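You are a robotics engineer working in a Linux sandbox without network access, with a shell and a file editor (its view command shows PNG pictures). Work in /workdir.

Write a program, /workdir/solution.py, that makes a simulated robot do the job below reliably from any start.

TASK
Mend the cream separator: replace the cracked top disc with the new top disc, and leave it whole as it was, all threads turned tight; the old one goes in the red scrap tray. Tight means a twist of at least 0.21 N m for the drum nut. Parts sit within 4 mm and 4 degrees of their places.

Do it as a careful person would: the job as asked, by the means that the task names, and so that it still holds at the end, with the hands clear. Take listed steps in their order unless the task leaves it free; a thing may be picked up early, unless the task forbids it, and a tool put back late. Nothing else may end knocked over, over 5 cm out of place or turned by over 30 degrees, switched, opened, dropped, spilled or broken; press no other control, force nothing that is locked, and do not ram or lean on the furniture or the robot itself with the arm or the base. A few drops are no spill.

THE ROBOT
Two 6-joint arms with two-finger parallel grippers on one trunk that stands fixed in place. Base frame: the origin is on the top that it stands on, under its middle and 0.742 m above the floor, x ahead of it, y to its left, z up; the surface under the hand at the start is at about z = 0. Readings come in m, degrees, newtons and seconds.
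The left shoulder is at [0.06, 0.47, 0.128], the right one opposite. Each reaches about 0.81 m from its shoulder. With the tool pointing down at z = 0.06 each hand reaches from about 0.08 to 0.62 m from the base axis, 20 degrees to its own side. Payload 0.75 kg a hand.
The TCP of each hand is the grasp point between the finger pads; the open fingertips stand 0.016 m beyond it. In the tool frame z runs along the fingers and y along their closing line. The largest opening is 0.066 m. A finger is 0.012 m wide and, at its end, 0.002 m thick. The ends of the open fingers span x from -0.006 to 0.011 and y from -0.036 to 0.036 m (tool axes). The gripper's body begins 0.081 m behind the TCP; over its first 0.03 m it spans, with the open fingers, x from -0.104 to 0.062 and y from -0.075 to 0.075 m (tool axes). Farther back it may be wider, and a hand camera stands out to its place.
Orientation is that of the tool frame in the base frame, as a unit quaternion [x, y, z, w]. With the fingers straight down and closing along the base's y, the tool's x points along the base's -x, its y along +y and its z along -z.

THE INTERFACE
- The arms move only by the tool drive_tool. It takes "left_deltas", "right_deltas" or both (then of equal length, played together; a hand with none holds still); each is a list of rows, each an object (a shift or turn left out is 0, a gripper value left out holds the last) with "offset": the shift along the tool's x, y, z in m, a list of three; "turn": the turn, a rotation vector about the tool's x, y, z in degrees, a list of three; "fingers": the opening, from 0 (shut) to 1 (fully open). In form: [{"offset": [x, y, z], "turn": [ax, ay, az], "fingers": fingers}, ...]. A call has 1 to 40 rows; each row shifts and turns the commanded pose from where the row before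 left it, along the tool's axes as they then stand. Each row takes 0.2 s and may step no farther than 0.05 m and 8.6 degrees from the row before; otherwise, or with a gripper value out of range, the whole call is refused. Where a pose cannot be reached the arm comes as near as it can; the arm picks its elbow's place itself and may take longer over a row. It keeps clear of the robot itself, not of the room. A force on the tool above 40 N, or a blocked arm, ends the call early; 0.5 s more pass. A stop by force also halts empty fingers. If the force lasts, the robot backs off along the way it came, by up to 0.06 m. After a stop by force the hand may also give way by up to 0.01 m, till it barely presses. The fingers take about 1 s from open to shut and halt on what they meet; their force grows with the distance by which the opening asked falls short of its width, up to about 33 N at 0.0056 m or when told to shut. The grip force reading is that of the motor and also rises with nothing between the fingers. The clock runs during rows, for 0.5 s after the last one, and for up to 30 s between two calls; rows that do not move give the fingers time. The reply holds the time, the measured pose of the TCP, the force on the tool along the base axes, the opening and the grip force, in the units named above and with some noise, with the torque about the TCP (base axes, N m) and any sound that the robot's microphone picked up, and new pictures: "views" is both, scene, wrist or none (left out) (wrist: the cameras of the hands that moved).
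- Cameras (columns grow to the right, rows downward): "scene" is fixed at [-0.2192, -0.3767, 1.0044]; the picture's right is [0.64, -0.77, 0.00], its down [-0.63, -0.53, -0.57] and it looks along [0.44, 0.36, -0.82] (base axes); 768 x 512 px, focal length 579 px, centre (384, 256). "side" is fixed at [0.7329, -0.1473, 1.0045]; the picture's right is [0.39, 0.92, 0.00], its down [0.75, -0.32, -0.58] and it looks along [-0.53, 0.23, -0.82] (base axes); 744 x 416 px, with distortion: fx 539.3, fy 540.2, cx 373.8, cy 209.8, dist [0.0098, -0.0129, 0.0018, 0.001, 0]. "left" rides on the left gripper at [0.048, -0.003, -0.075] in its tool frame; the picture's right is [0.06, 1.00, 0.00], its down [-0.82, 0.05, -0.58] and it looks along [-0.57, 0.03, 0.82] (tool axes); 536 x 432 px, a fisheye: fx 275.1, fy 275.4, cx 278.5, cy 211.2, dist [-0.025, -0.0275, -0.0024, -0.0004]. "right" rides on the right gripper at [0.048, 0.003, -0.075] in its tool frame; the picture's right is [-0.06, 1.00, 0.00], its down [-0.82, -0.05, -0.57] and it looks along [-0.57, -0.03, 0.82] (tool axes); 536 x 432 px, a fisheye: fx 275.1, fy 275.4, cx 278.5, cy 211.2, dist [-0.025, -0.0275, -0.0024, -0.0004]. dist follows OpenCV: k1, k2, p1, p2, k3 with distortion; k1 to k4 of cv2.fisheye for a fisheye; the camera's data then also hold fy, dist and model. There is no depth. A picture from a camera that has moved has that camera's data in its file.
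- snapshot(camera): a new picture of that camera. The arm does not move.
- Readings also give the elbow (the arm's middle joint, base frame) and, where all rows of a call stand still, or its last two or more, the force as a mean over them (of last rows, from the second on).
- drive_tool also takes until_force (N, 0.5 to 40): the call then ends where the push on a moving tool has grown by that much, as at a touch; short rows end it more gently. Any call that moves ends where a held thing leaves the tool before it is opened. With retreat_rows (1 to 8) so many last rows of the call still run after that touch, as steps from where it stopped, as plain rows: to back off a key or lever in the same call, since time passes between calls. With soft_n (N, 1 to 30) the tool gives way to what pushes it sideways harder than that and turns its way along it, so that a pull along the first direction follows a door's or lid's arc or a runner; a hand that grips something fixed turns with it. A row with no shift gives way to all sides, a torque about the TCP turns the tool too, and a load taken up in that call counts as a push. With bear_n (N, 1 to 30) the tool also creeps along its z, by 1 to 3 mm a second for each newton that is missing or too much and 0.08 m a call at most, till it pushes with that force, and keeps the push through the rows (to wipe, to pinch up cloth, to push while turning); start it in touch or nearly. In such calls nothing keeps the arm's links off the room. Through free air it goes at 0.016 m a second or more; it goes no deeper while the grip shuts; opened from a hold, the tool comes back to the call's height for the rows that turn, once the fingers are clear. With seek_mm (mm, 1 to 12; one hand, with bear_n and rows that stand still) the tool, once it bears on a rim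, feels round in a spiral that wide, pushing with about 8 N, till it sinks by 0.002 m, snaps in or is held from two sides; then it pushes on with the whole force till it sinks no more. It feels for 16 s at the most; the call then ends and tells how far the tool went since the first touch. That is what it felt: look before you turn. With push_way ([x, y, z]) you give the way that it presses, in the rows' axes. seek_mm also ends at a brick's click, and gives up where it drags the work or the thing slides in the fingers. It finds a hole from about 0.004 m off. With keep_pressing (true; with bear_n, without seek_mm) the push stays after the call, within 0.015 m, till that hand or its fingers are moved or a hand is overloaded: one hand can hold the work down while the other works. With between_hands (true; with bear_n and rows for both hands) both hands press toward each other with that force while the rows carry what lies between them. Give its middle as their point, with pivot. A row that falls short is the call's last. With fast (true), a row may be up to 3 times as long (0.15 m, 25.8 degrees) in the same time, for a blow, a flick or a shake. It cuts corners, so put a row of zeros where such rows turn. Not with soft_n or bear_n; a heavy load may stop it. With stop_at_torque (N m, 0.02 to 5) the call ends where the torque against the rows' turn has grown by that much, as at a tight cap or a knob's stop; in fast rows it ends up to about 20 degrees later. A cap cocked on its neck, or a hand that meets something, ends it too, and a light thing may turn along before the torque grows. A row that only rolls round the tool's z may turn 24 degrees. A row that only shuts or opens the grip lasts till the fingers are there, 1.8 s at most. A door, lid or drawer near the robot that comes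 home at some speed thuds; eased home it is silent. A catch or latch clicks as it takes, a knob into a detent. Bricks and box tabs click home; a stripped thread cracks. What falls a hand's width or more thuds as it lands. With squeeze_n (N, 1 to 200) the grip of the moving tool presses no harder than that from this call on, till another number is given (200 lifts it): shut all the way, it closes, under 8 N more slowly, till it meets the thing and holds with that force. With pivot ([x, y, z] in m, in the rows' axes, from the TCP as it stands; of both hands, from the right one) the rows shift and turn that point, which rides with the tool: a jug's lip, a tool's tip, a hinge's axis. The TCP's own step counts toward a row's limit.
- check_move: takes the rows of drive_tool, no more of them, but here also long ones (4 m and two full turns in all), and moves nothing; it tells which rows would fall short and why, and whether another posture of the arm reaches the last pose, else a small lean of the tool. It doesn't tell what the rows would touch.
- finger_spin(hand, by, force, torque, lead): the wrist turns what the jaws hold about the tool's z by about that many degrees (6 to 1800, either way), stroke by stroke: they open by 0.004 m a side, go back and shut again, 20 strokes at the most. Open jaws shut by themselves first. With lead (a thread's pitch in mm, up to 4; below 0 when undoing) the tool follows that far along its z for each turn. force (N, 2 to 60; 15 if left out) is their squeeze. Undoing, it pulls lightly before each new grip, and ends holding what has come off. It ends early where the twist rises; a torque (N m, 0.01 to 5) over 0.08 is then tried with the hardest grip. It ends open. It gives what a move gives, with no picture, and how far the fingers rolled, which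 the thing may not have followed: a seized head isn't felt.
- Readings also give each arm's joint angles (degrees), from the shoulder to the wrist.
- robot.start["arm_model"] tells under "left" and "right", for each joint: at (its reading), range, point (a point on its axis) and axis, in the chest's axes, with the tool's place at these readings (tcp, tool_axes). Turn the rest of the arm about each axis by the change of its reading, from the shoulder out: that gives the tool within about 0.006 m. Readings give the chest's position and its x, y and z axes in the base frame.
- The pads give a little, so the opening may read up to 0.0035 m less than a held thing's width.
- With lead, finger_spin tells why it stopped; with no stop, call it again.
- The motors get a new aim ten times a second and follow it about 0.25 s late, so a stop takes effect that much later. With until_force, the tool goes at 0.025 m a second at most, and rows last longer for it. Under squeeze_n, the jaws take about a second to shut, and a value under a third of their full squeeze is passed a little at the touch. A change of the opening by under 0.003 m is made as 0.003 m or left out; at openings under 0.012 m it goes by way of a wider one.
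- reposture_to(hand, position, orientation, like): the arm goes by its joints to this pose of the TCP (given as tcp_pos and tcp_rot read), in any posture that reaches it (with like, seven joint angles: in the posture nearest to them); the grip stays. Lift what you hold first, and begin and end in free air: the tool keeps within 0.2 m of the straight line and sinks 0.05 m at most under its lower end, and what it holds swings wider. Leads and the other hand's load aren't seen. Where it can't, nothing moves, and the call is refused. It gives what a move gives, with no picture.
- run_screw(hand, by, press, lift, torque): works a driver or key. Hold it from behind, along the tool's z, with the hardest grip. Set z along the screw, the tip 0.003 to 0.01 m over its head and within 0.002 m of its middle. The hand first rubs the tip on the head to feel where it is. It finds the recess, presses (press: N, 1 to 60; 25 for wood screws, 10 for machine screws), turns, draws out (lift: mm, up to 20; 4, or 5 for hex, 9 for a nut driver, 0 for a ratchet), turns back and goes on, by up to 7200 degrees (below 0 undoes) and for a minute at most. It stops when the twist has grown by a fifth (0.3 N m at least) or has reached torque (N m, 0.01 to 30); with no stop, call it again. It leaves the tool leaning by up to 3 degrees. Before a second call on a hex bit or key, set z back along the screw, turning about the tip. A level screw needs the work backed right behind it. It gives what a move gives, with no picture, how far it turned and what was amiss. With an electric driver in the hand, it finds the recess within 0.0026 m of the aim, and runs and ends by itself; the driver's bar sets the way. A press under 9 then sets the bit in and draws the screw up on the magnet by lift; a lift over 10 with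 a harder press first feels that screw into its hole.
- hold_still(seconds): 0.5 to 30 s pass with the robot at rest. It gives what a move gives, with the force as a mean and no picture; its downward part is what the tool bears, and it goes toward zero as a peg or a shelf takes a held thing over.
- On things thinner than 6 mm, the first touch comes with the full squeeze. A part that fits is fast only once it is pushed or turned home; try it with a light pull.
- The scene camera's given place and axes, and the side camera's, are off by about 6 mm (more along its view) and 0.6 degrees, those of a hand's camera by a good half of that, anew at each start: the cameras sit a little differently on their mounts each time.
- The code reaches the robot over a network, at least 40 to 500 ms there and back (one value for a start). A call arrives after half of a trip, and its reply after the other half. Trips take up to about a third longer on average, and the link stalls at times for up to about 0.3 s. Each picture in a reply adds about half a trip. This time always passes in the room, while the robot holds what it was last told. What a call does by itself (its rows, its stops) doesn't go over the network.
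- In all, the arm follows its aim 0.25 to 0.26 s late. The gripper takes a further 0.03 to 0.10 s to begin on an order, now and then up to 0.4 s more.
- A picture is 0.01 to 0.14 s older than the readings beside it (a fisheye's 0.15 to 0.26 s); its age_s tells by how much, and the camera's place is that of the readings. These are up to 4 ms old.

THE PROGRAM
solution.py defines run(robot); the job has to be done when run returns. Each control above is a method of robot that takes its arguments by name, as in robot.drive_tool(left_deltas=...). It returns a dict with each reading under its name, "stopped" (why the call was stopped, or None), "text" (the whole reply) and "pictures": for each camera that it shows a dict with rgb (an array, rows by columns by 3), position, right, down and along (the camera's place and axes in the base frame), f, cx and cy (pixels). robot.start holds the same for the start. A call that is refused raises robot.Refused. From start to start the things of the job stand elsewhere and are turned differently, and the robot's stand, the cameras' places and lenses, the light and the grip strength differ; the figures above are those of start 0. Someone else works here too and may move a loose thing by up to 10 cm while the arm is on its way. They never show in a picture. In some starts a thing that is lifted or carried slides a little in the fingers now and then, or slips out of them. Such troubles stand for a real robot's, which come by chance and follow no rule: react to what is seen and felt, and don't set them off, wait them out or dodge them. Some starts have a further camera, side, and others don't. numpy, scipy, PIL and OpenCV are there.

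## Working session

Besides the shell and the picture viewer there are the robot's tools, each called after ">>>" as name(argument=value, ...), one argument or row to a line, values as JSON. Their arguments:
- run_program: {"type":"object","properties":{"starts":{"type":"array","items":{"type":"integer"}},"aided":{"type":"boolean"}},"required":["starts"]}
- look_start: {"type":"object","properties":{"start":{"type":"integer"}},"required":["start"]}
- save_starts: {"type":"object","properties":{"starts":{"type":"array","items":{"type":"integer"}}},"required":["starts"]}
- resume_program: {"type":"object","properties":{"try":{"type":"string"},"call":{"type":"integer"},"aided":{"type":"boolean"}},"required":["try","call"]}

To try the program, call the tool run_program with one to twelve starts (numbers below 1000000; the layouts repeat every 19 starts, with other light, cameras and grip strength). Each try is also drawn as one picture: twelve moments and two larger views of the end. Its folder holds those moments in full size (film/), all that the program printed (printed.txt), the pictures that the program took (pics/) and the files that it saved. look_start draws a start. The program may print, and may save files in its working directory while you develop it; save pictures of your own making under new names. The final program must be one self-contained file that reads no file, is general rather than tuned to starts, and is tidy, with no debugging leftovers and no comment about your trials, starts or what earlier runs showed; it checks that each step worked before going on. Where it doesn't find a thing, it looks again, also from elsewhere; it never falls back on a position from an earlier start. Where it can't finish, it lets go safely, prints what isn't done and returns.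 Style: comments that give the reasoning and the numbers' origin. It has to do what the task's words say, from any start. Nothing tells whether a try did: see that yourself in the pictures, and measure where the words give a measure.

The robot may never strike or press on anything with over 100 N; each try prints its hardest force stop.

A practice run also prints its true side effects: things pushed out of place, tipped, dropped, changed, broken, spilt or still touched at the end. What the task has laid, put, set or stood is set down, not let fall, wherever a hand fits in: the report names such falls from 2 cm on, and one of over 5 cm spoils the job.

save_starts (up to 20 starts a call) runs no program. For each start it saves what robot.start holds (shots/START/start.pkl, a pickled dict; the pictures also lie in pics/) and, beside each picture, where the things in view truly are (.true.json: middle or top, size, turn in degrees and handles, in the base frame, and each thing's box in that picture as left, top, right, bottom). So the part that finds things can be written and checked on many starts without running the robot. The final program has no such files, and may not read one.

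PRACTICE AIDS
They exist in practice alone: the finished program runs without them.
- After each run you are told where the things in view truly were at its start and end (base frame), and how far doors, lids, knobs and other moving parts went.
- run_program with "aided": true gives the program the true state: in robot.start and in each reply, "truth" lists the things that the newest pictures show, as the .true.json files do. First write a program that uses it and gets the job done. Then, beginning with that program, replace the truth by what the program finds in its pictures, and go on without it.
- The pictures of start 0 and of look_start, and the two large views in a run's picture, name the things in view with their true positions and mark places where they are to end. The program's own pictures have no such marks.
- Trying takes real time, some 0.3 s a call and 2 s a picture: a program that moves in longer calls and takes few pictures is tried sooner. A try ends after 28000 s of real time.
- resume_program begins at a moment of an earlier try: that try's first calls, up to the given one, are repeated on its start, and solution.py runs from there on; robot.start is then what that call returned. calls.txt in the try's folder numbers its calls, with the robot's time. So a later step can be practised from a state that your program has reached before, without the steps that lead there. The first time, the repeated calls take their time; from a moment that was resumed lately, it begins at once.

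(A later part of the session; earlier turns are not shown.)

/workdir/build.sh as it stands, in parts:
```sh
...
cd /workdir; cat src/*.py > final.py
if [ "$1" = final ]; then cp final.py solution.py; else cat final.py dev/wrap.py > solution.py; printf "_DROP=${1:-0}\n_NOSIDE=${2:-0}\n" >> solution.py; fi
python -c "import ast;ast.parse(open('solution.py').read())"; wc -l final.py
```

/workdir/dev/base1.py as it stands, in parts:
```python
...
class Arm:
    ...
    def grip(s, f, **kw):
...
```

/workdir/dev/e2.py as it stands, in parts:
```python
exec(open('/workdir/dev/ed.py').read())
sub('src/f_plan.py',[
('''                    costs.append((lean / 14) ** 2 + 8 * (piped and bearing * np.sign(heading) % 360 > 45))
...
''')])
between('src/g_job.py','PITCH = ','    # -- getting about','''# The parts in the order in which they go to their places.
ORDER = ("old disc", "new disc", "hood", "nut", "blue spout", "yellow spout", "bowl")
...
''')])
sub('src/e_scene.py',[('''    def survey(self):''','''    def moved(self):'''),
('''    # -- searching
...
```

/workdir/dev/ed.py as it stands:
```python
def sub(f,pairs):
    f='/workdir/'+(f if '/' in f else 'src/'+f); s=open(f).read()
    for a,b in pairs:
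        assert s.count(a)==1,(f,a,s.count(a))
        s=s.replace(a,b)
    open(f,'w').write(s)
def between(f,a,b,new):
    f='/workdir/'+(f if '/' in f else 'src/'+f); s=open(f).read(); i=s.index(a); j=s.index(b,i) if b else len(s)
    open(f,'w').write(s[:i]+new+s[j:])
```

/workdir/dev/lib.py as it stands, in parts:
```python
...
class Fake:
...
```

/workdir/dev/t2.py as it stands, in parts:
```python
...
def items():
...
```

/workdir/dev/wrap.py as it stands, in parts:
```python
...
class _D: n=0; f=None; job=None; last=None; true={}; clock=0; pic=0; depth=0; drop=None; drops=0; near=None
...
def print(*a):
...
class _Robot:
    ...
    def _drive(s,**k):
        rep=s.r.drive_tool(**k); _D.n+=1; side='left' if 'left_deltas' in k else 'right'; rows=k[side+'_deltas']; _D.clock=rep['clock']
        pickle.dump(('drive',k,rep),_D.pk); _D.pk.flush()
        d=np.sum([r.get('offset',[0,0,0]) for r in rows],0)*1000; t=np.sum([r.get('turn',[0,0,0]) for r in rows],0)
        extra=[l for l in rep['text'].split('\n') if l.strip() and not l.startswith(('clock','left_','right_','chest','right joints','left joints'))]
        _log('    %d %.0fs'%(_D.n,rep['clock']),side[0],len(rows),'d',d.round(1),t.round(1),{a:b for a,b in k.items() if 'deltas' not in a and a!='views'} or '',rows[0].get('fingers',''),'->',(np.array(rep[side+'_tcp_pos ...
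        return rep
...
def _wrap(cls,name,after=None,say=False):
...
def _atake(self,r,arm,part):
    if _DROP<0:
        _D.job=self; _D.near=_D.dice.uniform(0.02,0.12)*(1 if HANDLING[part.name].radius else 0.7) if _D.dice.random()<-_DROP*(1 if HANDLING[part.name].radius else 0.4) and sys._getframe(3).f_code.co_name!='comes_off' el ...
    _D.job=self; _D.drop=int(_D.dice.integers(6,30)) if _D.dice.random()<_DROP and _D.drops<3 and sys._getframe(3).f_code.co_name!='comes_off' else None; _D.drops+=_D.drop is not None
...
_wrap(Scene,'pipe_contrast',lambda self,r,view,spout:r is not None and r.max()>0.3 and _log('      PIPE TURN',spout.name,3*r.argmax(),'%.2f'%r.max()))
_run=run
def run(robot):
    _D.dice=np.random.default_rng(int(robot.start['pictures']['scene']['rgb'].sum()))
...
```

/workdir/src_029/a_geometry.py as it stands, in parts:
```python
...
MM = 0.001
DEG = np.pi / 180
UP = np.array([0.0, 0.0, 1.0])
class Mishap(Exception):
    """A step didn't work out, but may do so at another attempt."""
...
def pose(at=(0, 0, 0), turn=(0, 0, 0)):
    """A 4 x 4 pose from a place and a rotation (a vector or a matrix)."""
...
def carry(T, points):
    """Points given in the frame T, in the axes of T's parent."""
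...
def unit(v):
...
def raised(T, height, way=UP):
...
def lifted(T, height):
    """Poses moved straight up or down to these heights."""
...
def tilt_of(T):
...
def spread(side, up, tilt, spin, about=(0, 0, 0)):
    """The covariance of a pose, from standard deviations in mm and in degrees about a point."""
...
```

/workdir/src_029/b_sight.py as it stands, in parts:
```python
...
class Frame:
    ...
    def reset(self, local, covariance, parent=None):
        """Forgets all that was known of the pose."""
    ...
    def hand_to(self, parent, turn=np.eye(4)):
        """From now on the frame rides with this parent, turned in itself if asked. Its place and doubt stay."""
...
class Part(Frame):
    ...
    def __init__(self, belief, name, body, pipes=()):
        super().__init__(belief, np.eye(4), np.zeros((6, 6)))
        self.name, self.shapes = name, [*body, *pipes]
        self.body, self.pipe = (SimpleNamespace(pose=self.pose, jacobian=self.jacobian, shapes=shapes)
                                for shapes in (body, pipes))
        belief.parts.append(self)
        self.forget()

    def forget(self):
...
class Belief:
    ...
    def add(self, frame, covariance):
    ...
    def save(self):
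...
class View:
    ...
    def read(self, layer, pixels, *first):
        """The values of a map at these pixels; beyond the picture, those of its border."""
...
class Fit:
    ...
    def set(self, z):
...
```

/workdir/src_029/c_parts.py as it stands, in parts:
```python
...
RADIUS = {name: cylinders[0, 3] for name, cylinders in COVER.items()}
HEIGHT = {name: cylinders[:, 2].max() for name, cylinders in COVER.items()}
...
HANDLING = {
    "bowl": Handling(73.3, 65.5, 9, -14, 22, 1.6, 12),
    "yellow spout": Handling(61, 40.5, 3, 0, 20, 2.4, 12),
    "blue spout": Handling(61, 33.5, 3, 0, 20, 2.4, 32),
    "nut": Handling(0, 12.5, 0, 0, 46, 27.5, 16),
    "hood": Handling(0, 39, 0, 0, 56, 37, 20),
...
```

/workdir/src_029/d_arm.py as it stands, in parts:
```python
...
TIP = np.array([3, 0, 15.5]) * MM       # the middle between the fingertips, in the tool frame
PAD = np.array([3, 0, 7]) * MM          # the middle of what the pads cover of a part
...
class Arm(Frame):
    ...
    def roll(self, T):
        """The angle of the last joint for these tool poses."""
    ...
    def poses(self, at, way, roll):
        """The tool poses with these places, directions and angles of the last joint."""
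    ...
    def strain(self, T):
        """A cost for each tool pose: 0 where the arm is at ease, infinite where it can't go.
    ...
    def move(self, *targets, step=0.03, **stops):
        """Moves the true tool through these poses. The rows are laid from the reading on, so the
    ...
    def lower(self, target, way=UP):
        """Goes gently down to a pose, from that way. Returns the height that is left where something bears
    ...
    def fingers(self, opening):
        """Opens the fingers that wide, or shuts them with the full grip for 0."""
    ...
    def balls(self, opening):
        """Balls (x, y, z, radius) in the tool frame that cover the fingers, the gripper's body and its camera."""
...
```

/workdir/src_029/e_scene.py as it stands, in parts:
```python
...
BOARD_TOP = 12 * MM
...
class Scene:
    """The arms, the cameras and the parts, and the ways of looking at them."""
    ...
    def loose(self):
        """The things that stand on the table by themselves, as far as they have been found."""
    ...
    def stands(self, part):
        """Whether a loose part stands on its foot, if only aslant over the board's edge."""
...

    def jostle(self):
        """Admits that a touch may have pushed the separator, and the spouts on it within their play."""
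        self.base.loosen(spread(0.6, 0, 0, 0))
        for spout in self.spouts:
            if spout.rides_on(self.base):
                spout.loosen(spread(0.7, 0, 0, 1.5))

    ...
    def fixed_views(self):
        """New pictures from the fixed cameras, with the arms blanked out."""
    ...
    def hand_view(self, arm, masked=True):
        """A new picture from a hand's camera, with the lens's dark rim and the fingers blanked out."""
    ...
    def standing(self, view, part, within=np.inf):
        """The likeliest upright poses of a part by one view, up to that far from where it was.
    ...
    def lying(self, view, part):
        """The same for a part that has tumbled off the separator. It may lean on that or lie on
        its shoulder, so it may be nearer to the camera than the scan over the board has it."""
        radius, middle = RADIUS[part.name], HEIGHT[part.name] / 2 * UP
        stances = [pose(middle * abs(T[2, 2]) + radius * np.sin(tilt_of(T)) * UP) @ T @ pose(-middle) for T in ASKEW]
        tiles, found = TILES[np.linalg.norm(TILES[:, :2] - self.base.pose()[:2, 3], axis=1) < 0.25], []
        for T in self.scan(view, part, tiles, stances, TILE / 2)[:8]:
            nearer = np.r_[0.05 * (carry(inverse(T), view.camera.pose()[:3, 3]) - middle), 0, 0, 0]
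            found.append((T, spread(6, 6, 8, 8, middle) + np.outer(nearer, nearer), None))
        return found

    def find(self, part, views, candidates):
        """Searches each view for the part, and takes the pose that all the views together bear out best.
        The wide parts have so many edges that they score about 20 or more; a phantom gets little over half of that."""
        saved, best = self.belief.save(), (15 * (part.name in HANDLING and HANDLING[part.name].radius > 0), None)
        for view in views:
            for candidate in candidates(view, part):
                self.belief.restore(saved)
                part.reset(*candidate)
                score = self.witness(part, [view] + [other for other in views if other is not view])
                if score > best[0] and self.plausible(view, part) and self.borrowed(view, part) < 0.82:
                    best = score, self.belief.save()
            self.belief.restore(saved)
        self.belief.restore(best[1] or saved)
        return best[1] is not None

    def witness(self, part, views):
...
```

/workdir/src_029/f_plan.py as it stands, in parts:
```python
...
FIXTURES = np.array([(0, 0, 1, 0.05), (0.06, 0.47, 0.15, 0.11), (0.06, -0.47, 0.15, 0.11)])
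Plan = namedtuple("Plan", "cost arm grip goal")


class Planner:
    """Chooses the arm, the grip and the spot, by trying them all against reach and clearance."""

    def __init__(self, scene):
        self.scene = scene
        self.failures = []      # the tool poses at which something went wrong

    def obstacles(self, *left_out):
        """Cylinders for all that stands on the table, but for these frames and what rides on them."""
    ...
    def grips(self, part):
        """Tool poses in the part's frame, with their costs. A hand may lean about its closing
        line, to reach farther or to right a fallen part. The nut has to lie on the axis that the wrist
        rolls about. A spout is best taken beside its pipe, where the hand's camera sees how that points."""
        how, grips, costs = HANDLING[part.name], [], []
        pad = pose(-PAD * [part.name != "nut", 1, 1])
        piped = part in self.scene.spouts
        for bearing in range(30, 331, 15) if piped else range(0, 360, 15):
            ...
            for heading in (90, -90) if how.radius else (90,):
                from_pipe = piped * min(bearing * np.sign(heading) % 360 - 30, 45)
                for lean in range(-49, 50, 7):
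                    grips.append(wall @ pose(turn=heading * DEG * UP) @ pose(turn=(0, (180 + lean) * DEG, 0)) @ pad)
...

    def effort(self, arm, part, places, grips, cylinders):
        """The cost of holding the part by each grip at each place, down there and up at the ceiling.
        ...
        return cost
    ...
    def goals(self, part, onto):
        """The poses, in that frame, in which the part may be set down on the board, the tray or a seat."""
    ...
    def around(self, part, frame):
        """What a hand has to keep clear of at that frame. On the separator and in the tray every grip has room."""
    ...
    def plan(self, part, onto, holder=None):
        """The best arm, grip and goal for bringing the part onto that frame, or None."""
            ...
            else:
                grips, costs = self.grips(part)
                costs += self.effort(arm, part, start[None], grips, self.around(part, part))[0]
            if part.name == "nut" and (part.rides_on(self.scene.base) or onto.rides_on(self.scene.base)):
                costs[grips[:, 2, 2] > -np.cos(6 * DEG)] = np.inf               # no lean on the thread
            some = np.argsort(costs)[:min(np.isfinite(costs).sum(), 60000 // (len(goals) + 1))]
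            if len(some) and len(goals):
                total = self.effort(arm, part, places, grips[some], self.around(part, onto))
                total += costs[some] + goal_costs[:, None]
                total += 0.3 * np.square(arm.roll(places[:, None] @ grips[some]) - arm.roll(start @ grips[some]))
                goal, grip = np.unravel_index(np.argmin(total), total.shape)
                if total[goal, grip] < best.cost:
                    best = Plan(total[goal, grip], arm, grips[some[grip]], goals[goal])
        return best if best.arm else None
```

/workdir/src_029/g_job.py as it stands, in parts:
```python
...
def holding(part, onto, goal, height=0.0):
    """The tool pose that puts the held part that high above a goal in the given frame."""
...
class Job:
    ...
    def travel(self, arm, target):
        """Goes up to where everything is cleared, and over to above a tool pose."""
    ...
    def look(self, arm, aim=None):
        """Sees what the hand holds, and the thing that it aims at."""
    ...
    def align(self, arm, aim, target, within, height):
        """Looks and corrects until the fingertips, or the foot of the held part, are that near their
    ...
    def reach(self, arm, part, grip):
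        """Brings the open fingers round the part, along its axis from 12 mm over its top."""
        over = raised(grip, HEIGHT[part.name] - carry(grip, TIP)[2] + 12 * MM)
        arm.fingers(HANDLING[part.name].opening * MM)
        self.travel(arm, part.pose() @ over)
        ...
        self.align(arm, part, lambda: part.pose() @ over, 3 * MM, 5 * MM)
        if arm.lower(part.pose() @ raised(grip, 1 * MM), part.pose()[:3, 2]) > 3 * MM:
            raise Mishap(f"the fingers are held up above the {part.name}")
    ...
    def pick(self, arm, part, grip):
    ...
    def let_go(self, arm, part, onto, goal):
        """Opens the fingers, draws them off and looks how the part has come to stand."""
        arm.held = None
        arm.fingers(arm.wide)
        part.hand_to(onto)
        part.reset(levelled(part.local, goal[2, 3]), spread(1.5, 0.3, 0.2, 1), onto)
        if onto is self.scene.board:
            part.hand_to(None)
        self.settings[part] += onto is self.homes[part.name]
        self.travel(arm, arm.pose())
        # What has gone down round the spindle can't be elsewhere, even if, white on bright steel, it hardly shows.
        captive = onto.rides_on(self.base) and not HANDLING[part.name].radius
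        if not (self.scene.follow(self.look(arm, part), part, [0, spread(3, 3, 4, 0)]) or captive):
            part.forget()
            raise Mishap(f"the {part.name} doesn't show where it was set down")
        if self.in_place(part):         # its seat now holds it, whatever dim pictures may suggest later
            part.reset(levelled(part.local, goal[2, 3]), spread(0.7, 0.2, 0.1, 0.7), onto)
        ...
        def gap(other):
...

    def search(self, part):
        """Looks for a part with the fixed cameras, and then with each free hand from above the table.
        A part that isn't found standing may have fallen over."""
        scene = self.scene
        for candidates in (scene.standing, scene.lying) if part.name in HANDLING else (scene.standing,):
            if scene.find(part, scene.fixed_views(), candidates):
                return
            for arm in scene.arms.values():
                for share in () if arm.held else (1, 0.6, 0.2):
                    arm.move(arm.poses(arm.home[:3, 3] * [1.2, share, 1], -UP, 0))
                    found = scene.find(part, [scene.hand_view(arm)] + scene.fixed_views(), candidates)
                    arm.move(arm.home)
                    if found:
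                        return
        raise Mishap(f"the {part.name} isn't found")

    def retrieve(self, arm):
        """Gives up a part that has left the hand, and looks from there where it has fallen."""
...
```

```bash
cd /workdir; cat > /tmp/e1.py <<'E'
exec(open('/workdir/dev/ed.py').read())
sub('a_geometry.py',[
('''        self.name, self.shapes = name, [*body, *pipes]
''','''        self.name, self.shapes = name, [*body, *pipes]
        self.fell_at = None     # its pose before its last fall
'''),
])
sub('e_scene.py',[
('''    def jostle(self):''','''    def toppled(self, part):
        """Whether one of the small parts lies on its side. They tip over at 60 to 68 degrees."""
        return not HANDLING[part.name].radius and tilt_of(part.pose()) > 60 * DEG

    def jostle(self):'''),
('''        """The same for a part that has tumbled off the separator. It may lean on that or lie on
        its shoulder, so it may be nearer to the camera than the scan over the board has it."""''',
'''        """The same for a part that has tumbled in its fall. It may lean on the separator or lie on
        its shoulder, so it may be nearer to the camera than the scan over the board has it."""'''),
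('TILES[:, :2] - self.base.pose()[:2, 3], axis=1) < 0.25]','TILES[:, :2] - part.fell_at[:2, 3], axis=1) < 0.25]'),
('''    def find(self, part, views, candidates):
        """Searches each view for the part, and takes the pose that all the views together bear out best.
        The wide parts have so many edges that they score about 20 or more; a phantom gets little over half of that."""
        saved, best = self.belief.save(), (15 * (part.name in HANDLING and HANDLING[part.name].radius > 0), None)
''','''    def find(self, part, views, candidates, least=0.0):
        """Searches each view for the part, and takes the pose that all the views together bear out best.
        Returns its score, or 0 where none scores more than the least. The wide parts have so many edges
        that they score about 20 or more, while a phantom of theirs gets little over half of that."""
        wide = part.name in HANDLING and HANDLING[part.name].radius > 0
        saved, best = self.belief.save(), (max(least, 15 * wide), None)
'''),
('''        return best[1] is not None
''','''        return best[0] if best[1] else 0

    def locate(self, part, views):
        """Finds a part standing. After a fall it may lie too, but that has more freedom and has to fit better."""
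        score = self.find(part, views, self.standing)
        return part.fell_at is not None and self.find(part, views, self.lying, 1.2 * score) or score
'''),
])
sub('f_plan.py',[
('''Plan = namedtuple''','''LEAN = 49               # degrees; at more, the gripper's body would come down on the board
Plan = namedtuple'''),
('for lean in range(-49, 50, 7):','for lean in range(-LEAN, LEAN + 1, 7):'),
('''    def effort(self''','''    def side_grips(self, part):
        """The same for a part that lies on its side: across the middle of its neck, with the closing line level."""
        upper = np.arctan2(*part.pose()[2, 1::-1])
        neck = pose((HANDLING[part.name].height - 4) * MM * UP, upper * UP)
        leans, flips = (values.ravel() for values in np.meshgrid((70, 77, 84, 91), (0, np.pi)))
        grips = [neck @ pose(turn=(0, (180 + lean) * DEG, 0)) @ pose(turn=flip * UP) @ pose(-PAD)
                 for lean, flip in zip(leans, flips)]
        return np.array(grips), np.square((leans - 91) / 14)

    def tipped(self, part, grip):
        """How the part stands when it is let go. From a side grip it only gets onto its rim, at 42
        degrees or less, and drops onto its foot from there."""
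        tail = -grip[:3, 2]
        lean, rim = np.arccos(np.clip(tail[2], -1, 1)), -RADIUS[part.name] * unit(tail * [1, 1, 0])
        return pose(rim, (lean > SIDEWAYS) * (lean - LEAN * DEG) * unit(np.cross(tail, UP))) @ pose(-rim)

    def effort(self'''),
('''Plan = namedtuple''','''SIDEWAYS = 60 * DEG     # a grip that leans more than this is a side grip
Plan = namedtuple'''),
('''                grips, costs = self.grips(part)
''','''                grips, costs = self.side_grips(part) if self.scene.toppled(part) else self.grips(part)
'''),
('''            some = np.argsort''','''            if onto is not self.scene.board:
                costs[grips[:, 2, 2] > -np.cos(SIDEWAYS)] = np.inf
            some = np.argsort'''),
('''                total = self.effort(arm, part, places, grips[some], self.around(part, onto))
''','''                tips = np.array([self.tipped(part, grip) for grip in grips[some]])
                ends = tips @ grips[some]
                total = self.effort(arm, part, places, ends, self.around(part, onto))
'''),
('arm.roll(places[:, None] @ grips[some])','arm.roll(places[:, None] @ ends)'),
('grips[some[grip]], goals[goal])','grips[some[grip]], goals[goal] @ tips[grip])'),
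])
sub('g_job.py',[
('''        """Brings the open fingers round the part, along its axis from 12 mm over its top."""
        over = raised(grip, HEIGHT[part.name] - carry(grip, TIP)[2] + 12 * MM)
''','''        """Brings the open fingers round the part from 12 mm over its top: along its axis, or straight
        down where it lies on its side. There the tips go some 25 mm below the top of its neck."""
        way, depth = UP, HEIGHT[part.name] - carry(grip, TIP)[2]
        if self.scene.toppled(part):
            way, depth = part.pose()[2, :3], 25 * MM
        over = raised(grip, depth + 12 * MM, way)
'''),
('raised(grip, 1 * MM), part.pose()[:3, 2])','raised(grip, 1 * MM, way), part.pose()[:3, :3] @ way)'),
('''        arm.held = None
        arm.fingers(arm.wide)
        part.hand_to(onto)
''','''        if tilt_of(goal) > 5 * DEG:
            return self.retrieve(arm)
        arm.held = None
        arm.fingers(arm.wide)
        part.hand_to(onto)
'''),
('''or captive):
            part.forget()
''','''or captive):
            part.fell_at = part.pose()
            part.forget()
'''),
('''        part.hand_to(None)
        arm.fingers(arm.wide)
        self.travel(arm, arm.pose())
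        if not self.scene.find(part, [self.scene.hand_view(arm)] + self.scene.fixed_views(), self.scene.standing):
''','''        part.hand_to(None)
        part.fell_at = part.pose()
        arm.fingers(arm.wide)
        self.travel(arm, arm.pose())
        if not self.scene.locate(part, [self.scene.hand_view(arm)] + self.scene.fixed_views()):
'''),
])
between('g_job.py','    def search(self, part):','        raise Mishap(f"the {part.name} isn\'t found")','''    def search(self, part):
        """Looks for a part with the fixed cameras, and then with each free hand from above the table."""
        scene = self.scene
        if scene.locate(part, scene.fixed_views()):
            return
        for arm in scene.arms.values():
            for share in () if arm.held else (1, 0.6, 0.2):
                arm.move(arm.poses(arm.home[:3, 3] * [1.2, share, 1], -UP, 0))
                found = scene.locate(part, [scene.hand_view(arm)] + scene.fixed_views())
                arm.move(arm.home)
                if found:
                    return
''')
E
python /tmp/e1.py; cat dev/t9b.py | head -40; ls cases
```

```text
exec(open('/workdir/dev/lib.py').read())
ims=[]
for i in map(int,sys.argv[1:]):
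    r=Fake(i); s=Scene(r); pl=Planner(s); P=s.parts; t=time.time()
    for n in ('base','board','tray','new disc'): P[n].reset(r.true[n],spread(1,1,1,1))
    if r.T['new disc']['tilt']: P['new disc'].local=P['new disc'].local@pose(turn=(0,0,-r.T['new disc']['yaw']*DEG))@pose((0.004,0,0),(0,-16*DEG,0))
    steps=[(n,s.board) for n in ('bowl','yellow spout','blue spout','nut','hood')]+[('old disc',s.tray),('new disc',s.seats['old disc'])]+[(n,s.seats[n]) for n in ('hood','nut','blue spout','yellow spout','bowl')]
    im=np.full((300,480,3),255,np.uint8); px=lambda p:(int(240-p[1]*450),int(280-p[0]*450)); out=[]
    c=r.true['board'][:3,3]; cv2.rectangle(im,px(c+[.16,.38,0]),px(c-[.16,.38,0]),(150,150,150))
    for k,(n,onto) in enumerate(steps):
        res=pl.plan(P[n],onto)
        if res is None: out.append(n+' NONE'); break
        cost,arm,g,goal=res; T0=P[n].pose()@g; P[n].reset(goal,spread(1,1,1,1),onto); T1=P[n].pose()@g
        if onto is s.board: P[n].hand_to(None)
        out.append('%s %s %.1f L%.0f r%.0f>%.0f'%(n[:4],arm.side[0],cost,np.degrees(np.arccos(-T0[2,2])),arm.roll(T0)/DEG,arm.roll(T1)/DEG)+(' b%.0f'%(np.degrees(np.arctan2(g[1,3],g[0,3]))) if 'spout' in n else ''))
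        if k<7:
            for T in (T0,T1): cv2.line(im,px(T[:3,3]),px(T[:3,3]+T[:3,0]*0.03),(255,0,0) if arm.side=='left' else (0,150,0),2)
        if k==4:
            for x,y,_,rad in pl.obstacles(): cv2.circle(im,px((x,y)),int(rad*450),(0,0,0))
    cv2.putText(im,str(i),(5,20),0,0.6,(0,0,0)); ims.append(im)
    print(i,'%.0fs'%(time.time()-t),' | '.join(out))
sheet(ims,3,"/workdir/v/b.png")
lost_023_start21212.pkl
lost_024_start18.pkl
lost_024_start32323.pkl
lost_024_start4120.pkl
lost_024_start43434.pkl
lost_024_start54545.pkl
lost_024_start6001.pkl
lost_024_start654321.pkl
lost_024_start76767.pkl
lost_024_start7777.pkl
lost_024_start8123.pkl
lost_024_start9042.pkl
lost_024_start98989.pkl
tilt_024_start54545.pkl
tilt_024_start98989.pkl
tilt_025_start200002.pkl
tilt_027_start400003.pkl
tilt_027_start400006.pkl
tilt_027_start400008.pkl
tilt_027_start400009.pkl
tilt_027_start400011.pkl
tilt_027_start400012.pkl
wide.pklTraceback (most recent call last):
  File "/tmp/e1.py", line 2, in <module>
    sub('a_geometry.py',[
    ~~~^^^^^^^^^^^^^^^^^^
    ('''        self.name, self.shapes = name, [*body, *pipes]
    ^^^^^^^^^^^^^^^^^^^^^^^^^^^^^^^^^^^^^^^^^^^^^^^^^^^^^^^^^^
    ...<2 lines>...
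    '''),
    ^^^^^
    ])
    ^^
  File "<string>", line 4, in sub
AssertionError: ('/workdir/src/a_geometry.py', '        self.name, self.shapes = name, [*body, *pipes]\n', 0)
```

```bash
cd /workdir; export OMP_NUM_THREADS=1 OPENBLAS_NUM_THREADS=1; sed -i "0,/sub('a_geometry.py'/s//sub('b_sight.py'/" /tmp/e1.py; python /tmp/e1.py
cat > dev/t18.py <<'E'
"""planner for toppled small parts, all headings and places"""
exec(open('/workdir/dev/lib.py').read())
def side_pose(name,xy,heading):
    tilt,z={'nut':(90,15),'hood':(116.6,36*np.cos(26.6*DEG)+8*np.sin(26.6*DEG)),'new disc':(116.3,29.3*np.cos(26.3*DEG))}[name]
    return pose((*xy,BOARD_TOP+z*MM),heading*DEG*UP)@pose(turn=(0,tilt*DEG,0))@pose(turn=1.0*UP)
for i in map(int,sys.argv[1:]):
    r=Fake(i); s=Scene(r); pl=Planner(s); P=s.parts
    for n in ('base','board','tray','new disc'): P[n].reset(r.true[n],spread(1,1,1,1))
    for n in ('bowl','yellow spout','blue spout','nut','hood'):
        res=pl.plan(P[n],s.board); P[n].reset(res.goal,spread(1,1,1,1),s.board); P[n].hand_to(None)
    dice=np.random.default_rng(i)
    for n in ('nut','hood','new disc'):
        home=P[n].pose(); out=[]; t=time.time()
        for h in range(0,360,30):
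            P[n].local=side_pose(n,home[:2,3]+dice.normal(size=2)*0.01,h); p=pl.plan(P[n],s.board)
            if p:
                T=P[n].pose()@p.grip; G=s.board.pose()@p.goal@p.grip
                out.append('%s%.0f a%.0f t%.0f'%(p.arm.side[0],p.cost,np.degrees(np.arccos(-T[2,2])),tilt_of(p.goal)/DEG))
                if h==0: tip=min(carry(T,TIP+[dx,sg*.023,0])[2] for sg in (1,-1) for dx in (-.0045,.0045))
            else: out.append('--')
        P[n].local=home; print(i,n,(home[:2,3]/MM).round(0),'%.0fs'%(time.time()-t),'tip %.1f'%(tip/MM-12),' | '.join(out),flush=True)
E
(python dev/t18.py 0 2 4 &  python dev/t18.py 1 3 5; wait) 2>&1 | cut -c1-220
```

```text
1 nut [ 349. -170.] 1s tip 6.4 r5 a1 t42 | r7 a6 t35 | r5 a1 t42 | r6 a1 t42 | r7 a1 t42 | r6 a1 t42 | r6 a1 t42 | r5 a1 t42 | r5 a1 t42 | r4 a1 t42 | r4 a1 t42 | r4 a1 t42
1 hood [349. 139.] 0s tip 10.5 l10 a26 t42 | -- | -- | -- | -- | -- | -- | -- | -- | -- | -- | --
1 new disc [ 236. -162.] 0s tip 4.3 r3 a25 t42 | r10 a25 t42 | -- | -- | r7 a25 t42 | r1 a25 t42 | r1 a25 t42 | -- | r10 a25 t42 | r0 a25 t42 | r3 a25 t42 | r4 a25 t42
0 nut [ 239. -149.] 1s tip 6.4 r4 a1 t42 | r5 a1 t42 | r4 a1 t42 | r7 a1 t42 | r3 a1 t42 | r3 a1 t42 | r3 a1 t42 | r4 a1 t42 | r4 a1 t42 | r4 a1 t42 | r4 a1 t42 | r3 a1 t42
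0 hood [ 370. -149.] 0s tip 6.4 -- | -- | -- | -- | -- | -- | r6 a26 t42 | r3 a26 t42 | r3 a26 t42 | r2 a26 t42 | -- | --
0 new disc [ 127. -126.] 0s tip 4.3 r7 a25 t42 | -- | l6 a25 t42 | -- | -- | -- | r5 a25 t42 | r4 a25 t42 | r5 a25 t42 | r5 a25 t42 | r4 a25 t42 | r4 a25 t42
3 nut [289. 375.] 0s tip 6.4 l9 a1 t42 | -- | -- | l4 a1 t42 | l4 a1 t42 | l4 a1 t42 | l4 a1 t42 | l4 a1 t42 | l10 a20 t21 | -- | l7 a1 t42 | l7 a1 t42
3 hood [420. 189.] 0s tip 6.4 -- | -- | -- | -- | -- | -- | l9 a26 t42 | -- | -- | -- | -- | --
3 new disc [216.  -4.] 0s tip 6.4 -- | -- | -- | l5 a25 t42 | l3 a25 t42 | l4 a25 t42 | -- | r4 a25 t42 | r2 a25 t42 | r1 a25 t42 | r2 a25 t42 | --
2 nut [ 267. -199.] 1s tip 6.4 r3 a1 t42 | r4 a1 t42 | r4 a1 t42 | r4 a1 t42 | r3 a1 t42 | r3 a1 t42 | r4 a1 t42 | r4 a1 t42 | r4 a1 t42 | r4 a1 t42 | r3 a1 t42 | r3 a1 t42
2 hood [ 420. -199.] 0s tip 6.4 -- | -- | -- | -- | -- | -- | -- | r3 a26 t42 | r2 a26 t42 | r4 a26 t42 | r4 a26 t42 | --
2 new disc [ 176. -202.] 0s tip 4.3 r2 a25 t42 | r7 a25 t42 | -- | l2 a39 t28 | r3 a25 t42 | r3 a25 t42 | r4 a32 t35 | r4 a25 t42 | r8 a25 t42 | r5 a25 t42 | r2 a25 t42 | r2 a25 t42
5 nut [ 289. -199.] 1s tip 6.4 r3 a1 t42 | r4 a1 t42 | r4 a1 t42 | r4 a1 t42 | r7 a1 t42 | r3 a1 t42 | r4 a1 t42 | r4 a1 t42 | r4 a1 t42 | r4 a1 t42 | r3 a1 t42 | r3 a1 t42
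5 hood [ 420. -199.] 0s tip 6.4 -- | -- | -- | -- | -- | -- | r2 a26 t42 | r6 a26 t42 | r3 a26 t42 | r2 a26 t42 | r4 a26 t42 | --
5 new disc [ 202. -218.] 0s tip 4.3 r3 a25 t42 | r12 a25 t42 | -- | r4 a25 t42 | r3 a25 t42 | r4 a25 t42 | r4 a25 t42 | r3 a25 t42 | -- | r2 a25 t42 | r2 a25 t42 | r3 a25 t42
4 nut [ 349. -170.] 1s tip 6.4 r5 a1 t42 | r5 a1 t42 | r4 a1 t42 | r5 a1 t42 | r4 a1 t42 | r5 a1 t42 | r5 a1 t42 | r6 a1 t42 | r5 a1 t42 | r4 a1 t42 | r3 a1 t42 | r4 a1 t42
4 hood [349. 139.] 0s tip 6.4 -- | -- | -- | -- | -- | -- | -- | -- | -- | -- | -- | --
4 new disc [ 190. -142.] 0s tip 4.3 r3 a25 t42 | -- | -- | l5 a25 t42 | l3 a25 t42 | r2 a25 t42 | r1 a25 t42 | r1 a25 t42 | r4 a25 t42 | r0 a25 t42 | r1 a25 t42 | r1 a25 t42
```

```bash
cd /workdir; export OMP_NUM_THREADS=1 OPENBLAS_NUM_THREADS=1; cat > dev/t19.py <<'E'
exec(open('/workdir/dev/t18.py').read().split('for i in map')[0])
for i in map(int,sys.argv[1:]):
    r=Fake(i); s=Scene(r); pl=Planner(s); P=s.parts
    for n in ('base','board','tray','new disc'): P[n].reset(r.true[n],spread(1,1,1,1))
    for n in ('bowl','yellow spout','blue spout','nut','hood'):
        res=pl.plan(P[n],s.board); P[n].reset(res.goal,spread(1,1,1,1),s.board); P[n].hand_to(None)
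    n='hood'; home=P[n].pose(); print(i,(home[:2,3]/MM).round(0),(s.base.pose()[:2,3]/MM).round(0))
    for h in range(0,360,45):
        P[n].local=side_pose(n,home[:2,3],h); out=[]
        for lean in (91,105,116):
            upper=np.arctan2(*P[n].pose()[2,1::-1]); neck=pose(35*MM*UP,upper*UP)
            G=np.array([neck@pose(turn=(0,(180+lean)*DEG,0))@pose(turn=f*UP)@pose(-PAD) for f in (0,np.pi)]); T=P[n].pose()@G
            a=s.arms['left' if home[1,3]>0 else 'right']
            out.append('L%d st %s up %s gap %s'%(lean,a.strain(T).round(0),a.strain(lifted(T,T[:,2,3]+0.13)).round(0),(pl.gap(T,a.balls(0.056),pl.around(P[n],P[n]))/MM).round(0)))
        print('  ',h,' | '.join(out))
E
python dev/t19.py 4 2 | cut -c1-200
```

```text
4 [349. 139.] [305.  -5.]
   0 L91 st [0. 0.] up [1. 1.] gap [-11. -36.] | L105 st [0. 0.] up [0. 0.] gap [10. -9.] | L116 st [0. 0.] up [0. 0.] gap [9. 9.]
   45 L91 st [0. 0.] up [0. 0.] gap [-15. -27.] | L105 st [0. 0.] up [0. 0.] gap [-4. -9.] | L116 st [0. 0.] up [0. 0.] gap [ 5. -0.]
   90 L91 st [0. 0.] up [0. 0.] gap [-24. -16.] | L105 st [0. 0.] up [0. 0.] gap [-3.  8.] | L116 st [0. 0.] up [0. 0.] gap [ 9. 15.]
   135 L91 st [ 0. 13.] up [ 0. inf] gap [-12. -15.] | L105 st [ 0. inf] up [ 0. inf] gap [-5. -9.] | L116 st [ 0. inf] up [ 0. inf] gap [ 1. -3.]
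   180 L91 st [0. 0.] up [0. 0.] gap [-1. -0.] | L105 st [0. 0.] up [0. 0.] gap [-1. -1.] | L116 st [0. 0.] up [0. 0.] gap [ 0. -0.]
   225 L91 st [0. 0.] up [0. 0.] gap [-23. -36.] | L105 st [0. 0.] up [0. 0.] gap [ -4. -23.] | L116 st [0. 0.] up [0. 0.] gap [  6. -11.]
   270 L91 st [1. 0.] up [3. 3.] gap [-22. -51.] | L105 st [0. 0.] up [0. 0.] gap [ -8. -28.] | L116 st [0. 0.] up [0. 0.] gap [ 9. -8.]
   315 L91 st [inf  1.] up [inf inf] gap [-11. -27.] | L105 st [inf  0.] up [inf  0.] gap [-7. -9.] | L116 st [inf  0.] up [inf  0.] gap [-3. -5.]
2 [ 420. -199.] [355. -55.]
   0 L91 st [1. 0.] up [13. 16.] gap [-33. -58.] | L105 st [1. 0.] up [1. 0.] gap [-10. -31.] | L116 st [0. 0.] up [0. 0.] gap [11. -7.]
   45 L91 st [inf  2.] up [inf inf] gap [-15. -49.] | L105 st [inf  0.] up [inf  2.] gap [  4. -28.] | L116 st [inf  0.] up [inf  0.] gap [  7. -10.]
   90 L91 st [0. 0.] up [2. 2.] gap [-19. -48.] | L105 st [0. 0.] up [0. 0.] gap [  2. -24.] | L116 st [0. 0.] up [0. 0.] gap [15. -6.]
   135 L91 st [0. 0.] up [0. 0.] gap [-19. -57.] | L105 st [0. 0.] up [0. 0.] gap [  2. -27.] | L116 st [0. 0.] up [0. 0.] gap [15. -5.]
   180 L91 st [0. 0.] up [0. 0.] gap [-0. -1.] | L105 st [0. 0.] up [0. 0.] gap [2. 1.] | L116 st [0. 0.] up [0. 0.] gap [6. 4.]
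   225 L91 st [0. 3.] up [0. 8.] gap [ 2. -2.] | L105 st [ 0. 11.] up [ 0. 12.] gap [10.  6.] | L116 st [ 0. inf] up [ 0. inf] gap [15. 12.]
   270 L91 st [0. 0.] up [0. 0.] gap [ 4. 11.] | L105 st [0. 0.] up [0. 0.] gap [25. 24.] | L116 st [0. 0.] up [0. 0.] gap [32. 32.]
   315 L91 st [0. 0.] up [0. 0.] gap [-15. -49.] | L105 st [0. 0.] up [0. 0.] gap [  6. -28.] | L116 st [0. 0.] up [0. 0.] gap [ 16. -10.]
```

```bash
cd /workdir; export OMP_NUM_THREADS=1 OPENBLAS_NUM_THREADS=1; python - <<'E'
exec(open('/workdir/dev/ed.py').read())
between('f_plan.py','    def side_grips(self','    def effort(self','''    def side_grips(self, part):
        """The same for a part that lies on its side: from above, across its neck, with the closing line
        level and the tips 2 mm shy. Beyond a lean of 112 degrees the fingers would meet its skirt."""
        neck = pose(HANDLING[part.name].height * MM * UP, np.arctan2(*part.pose()[2, 1::-1]) * UP)
        leans, flips = (values.ravel() for values in np.meshgrid(range(70, 113, 7), (0, np.pi)))
        grips = [neck @ pose(turn=(0, (180 + lean) * DEG, 0)) @ pose(turn=flip * UP) @ pose(-PAD - 2 * MM * UP)
                 for lean, flip in zip(leans, flips)]
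        return np.array(grips), np.square((leans - 91) / 14)

    def tipped(self, part, grip):
        """How the part stands when it is let go. From a side grip the hand can only get it onto its
        rim; 42 degrees are well short of tipping over, so from there it drops onto its foot."""
        toward_hand = -unit(grip[:3, 2] * [1, 1, 0])
        rim = -RADIUS[part.name] * toward_hand
        return pose(rim, 42 * DEG * sideways(grip) * np.cross(toward_hand, UP)) @ pose(-rim)

''')
sub('f_plan.py',[
('''LEAN = 49               # degrees; at more, the gripper's body would come down on the board
SIDEWAYS = 60 * DEG     # a grip that leans more than this is a side grip
''',''),
('range(-LEAN, LEAN + 1, 7)','range(-49, 50, 7)'),
('''class Planner:''','''def sideways(grips):
    """Whether the fingers lie across the part's axis, at 60 degrees to it or more."""
    return grips[..., 2, 2] > -np.cos(60 * DEG)


class Planner:'''),
('costs[grips[:, 2, 2] > -np.cos(SIDEWAYS)] = np.inf','costs[sideways(grips)] = np.inf'),
])
E
(python dev/t18.py 0 2 4 &  python dev/t18.py 1 3 5; wait) 2>&1 | grep -v nut | cut -c1-220 | sed 's/ t42//g'
```

```text
1 hood [349. 139.] 0s tip 10.5 l9 a26 | -- | -- | l20 a5 | -- | -- | -- | -- | -- | -- | -- | --
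1 new disc [ 236. -162.] 0s tip 4.3 r3 a25 | r8 a18 | -- | -- | r5 a18 | r1 a25 | r1 a25 | -- | r5 a18 | r1 a25 | r3 a18 | r4 a18
0 hood [ 370. -149.] 0s tip 8.1 -- | r26 a12 | -- | -- | -- | -- | r5 a40 | r2 a26 | r2 a26 | r2 a19 | r6 a19 | --
0 new disc [ 127. -126.] 0s tip 4.5 r6 a18 | r8 a18 | l5 a25 | -- | -- | -- | r5 a25 | r4 a32 | r5 a25 | r4 a18 | r3 a32 | r2 a32
3 hood [420. 189.] 0s tip 8.4 -- | -- | -- | l8 a12 | -- | -- | l9 a19 | -- | -- | -- | -- | --
3 new disc [216.  -4.] 0s tip 8.4 -- | -- | -- | l5 a25 | l3 a25 | l4 a25 | r10 a18 | r5 a18 | r2 a25 | r1 a25 | r2 a25 | --
2 hood [ 420. -199.] 0s tip 8.1 -- | -- | r12 a5 | r12 a12 | -- | -- | -- | r4 a26 | r2 a26 | r4 a19 | r4 a19 | r9 a12
2 new disc [ 176. -202.] 0s tip 4.2 r2 a32 | r5 a11 | r6 a11 | r1 a32 | r1 a32 | r1 a32 | r1 a32 | r4 a18 | r2 a18 | r2 a18 | r2 a25 | r3 a32
5 hood [ 420. -199.] 0s tip 8.1 -- | -- | -- | -- | -- | -- | r1 a33 | r7 a19 | r4 a26 | r2 a19 | r5 a26 | --
5 new disc [ 202. -218.] 0s tip 4.2 r3 a32 | r6 a11 | r6 a11 | r3 a18 | r1 a32 | r1 a32 | r1 a32 | r3 a25 | r5 a18 | r3 a18 | r2 a18 | r4 a18
4 hood [349. 139.] 0s tip 8.1 -- | -- | l18 a5 | l21 a5 | -- | -- | -- | -- | -- | -- | -- | l27 a19
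4 new disc [ 190. -142.] 0s tip 4.5 r2 a18 | -- | -- | l5 a25 | l3 a25 | r2 a18 | r1 a25 | r1 a32 | r1 a18 | r0 a25 | r2 a25 | r1 a25
```

```bash
cd /workdir; export OMP_NUM_THREADS=1 OPENBLAS_NUM_THREADS=1; cat > dev/t20.py <<'E'
exec(open('/workdir/dev/t18.py').read().split('for i in map')[0])
TAU=42
def tipped(self,part,grip):
    t=-unit(grip[:3,2]*[1,1,0]); rim=-RADIUS[part.name]*t
    return pose(rim,TAU*DEG*sideways(grip)*np.cross(t,UP))@pose(-rim)
Planner.tipped=tipped; res=Counter()
for i in map(int,sys.argv[1:]):
    r=Fake(i); s=Scene(r); pl=Planner(s); P=s.parts
    for n in ('base','board','tray','new disc'): P[n].reset(r.true[n],spread(1,1,1,1))
    for n in ('bowl','yellow spout','blue spout','nut','hood'):
        q=pl.plan(P[n],s.board); P[n].reset(q.goal,spread(1,1,1,1),s.board); P[n].hand_to(None)
    dice=np.random.default_rng(i)
    for n in ('hood','new disc'):
        home=P[n].pose(); k=0
        while k<20:
            b=s.base.pose()[:2,3]; xy=b+(home[:2,3]-b)*dice.uniform(0.5,1.1)+dice.normal(size=2)*0.03
            if any(np.linalg.norm(xy-o.pose()[:2,3])<RADIUS[o.name]+0.035 for o in s.loose() if o is not P[n]): continue
            k+=1; P[n].local=side_pose(n,xy,dice.uniform(0,360))
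            g,c=pl.side_grips(P[n]); res[n,'pick']+=any(np.isfinite(pl.effort(a,P[n],P[n].pose()[None],g,pl.around(P[n],P[n]))).any() for a in s.arms.values())
            for TAU in (42,49,56): res[n,TAU]+=pl.plan(P[n],s.board) is not None
            res[n,'all']+=1
        P[n].local=home
print(sorted(res.items(),key=str))
E
(python dev/t20.py 0 2 4 6 8 &  python dev/t20.py 1 3 5 7 9; wait) 2>&1 | cut -c1-330
```

```text
[(('hood', 'all'), 100), (('hood', 'pick'), 46), (('hood', 42), 39), (('hood', 49), 43), (('hood', 56), 46), (('new disc', 'all'), 100), (('new disc', 'pick'), 66), (('new disc', 42), 61), (('new disc', 49), 63), (('new disc', 56), 66)]
[(('hood', 'all'), 100), (('hood', 'pick'), 51), (('hood', 42), 39), (('hood', 49), 48), (('hood', 56), 51), (('new disc', 'all'), 100), (('new disc', 'pick'), 81), (('new disc', 42), 65), (('new disc', 49), 76), (('new disc', 56), 81)]
```

```bash
cd /workdir; export OMP_NUM_THREADS=1 OPENBLAS_NUM_THREADS=1; python - <<'E'
exec(open('/workdir/dev/ed.py').read())
sub('f_plan.py',[('rim; 42 degrees are well short of tipping over','rim; 49 degrees are well short of tipping over'),('pose(rim, 42 * DEG','pose(rim, 49 * DEG')])
sub('dev/wrap.py',[
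('_run=run\n','''_fetch=Job.fetch; _D.tumbled=set()
def _tumble(self,part,onto):
    if _DROP==2 and part.name in ('nut','hood','new disc') and part.parent is None and self.scene.stands(part) and part not in _D.tumbled:
        _D.tumbled.add(part); pl=self.planner; G,_=pl.grips(part)
        G=G[(np.abs(-G[:,2,2]-np.cos(49*DEG))<0.01)]; spots,c=pl.spots(part); b=self.scene.board.pose()
        spots=spots[c<0.5] if (c<0.5).any() else spots
        spots=spots[_D.dice.permutation(len(spots))[:150]]@pose(turn=_D.dice.uniform(0,1)*UP); drop=_D.dice.uniform(0.001,0.025)*(part.name!='nut')+0.002; opts=[]
        for arm in self.scene.arms.values():
            ok=np.isfinite(e:=pl.effort(arm,part,part.pose()[None],G,pl.around(part,part))[0])
            for g,e0 in zip(G[ok],e[ok]):
                t=-unit(g[:3,2]*[1,1,0]); tip=pose((RADIUS[part.name]+drop)*UP,(90 if part.name=='nut' else 92)*DEG*np.cross(t,UP))
                e1=pl.effort(arm,part,b@spots,(tip@g)[None],pl.around(part,self.scene.board))[:,0]+e0+_D.dice.uniform(0,3,len(spots))
                opts.append((e1.min(),arm,g,spots[e1.argmin()]@tip))
        best=min(opts,key=lambda o:o[0]) if opts else (np.inf,)
        if np.isfinite(best[0]):
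            _,arm,g,goal=best; self.pick(arm,part,g); T=lambda h=0:holding(part,self.scene.board,goal,h)
            self.travel(arm,T()); self.look(arm,self.scene.board); arm.move(T(0.03)); self.align(arm,self.scene.board,lambda:T(0.012),0.004,0.005); arm.lower(T())
            print('DROP',part.name,'on its side from %.0f mm'%(drop/MM)); arm.held=None; arm.fingers(arm.wide); arm.move(lifted(arm.pose(),0.2)); arm.held=part; arm.fingers(0)
        else: print('no tumble for',part.name)
    return _fetch(self,part,onto)
Job.fetch=_tumble
def _alocate(self,r,part,views):
    t=_D.true.get(part.name); print('LOCATE',part.name,len(views),'%.0f'%r,(carry(part.pose(),HEIGHT[part.name]/2*UP)/MM).round(0),'tilt %.0f'%(tilt_of(part.pose())/DEG),'true',t and (t[0]['centre'],t[0]['tilt'],_D.n-t[1])) if part.fell_at is not None else 0
_wrap(Scene,'locate',_alocate)
_run=run
'''),
('''    if _DROP<0:
        _D.job=self;''','''    if _DROP==2: return
    if _DROP<0:
        _D.job=self;'''),
("and not l.startswith(('clock',","and not l.startswith(('stops so far','clock',"),
])
E
./build.sh 2 0.3
```

```text
1790 final.py
```

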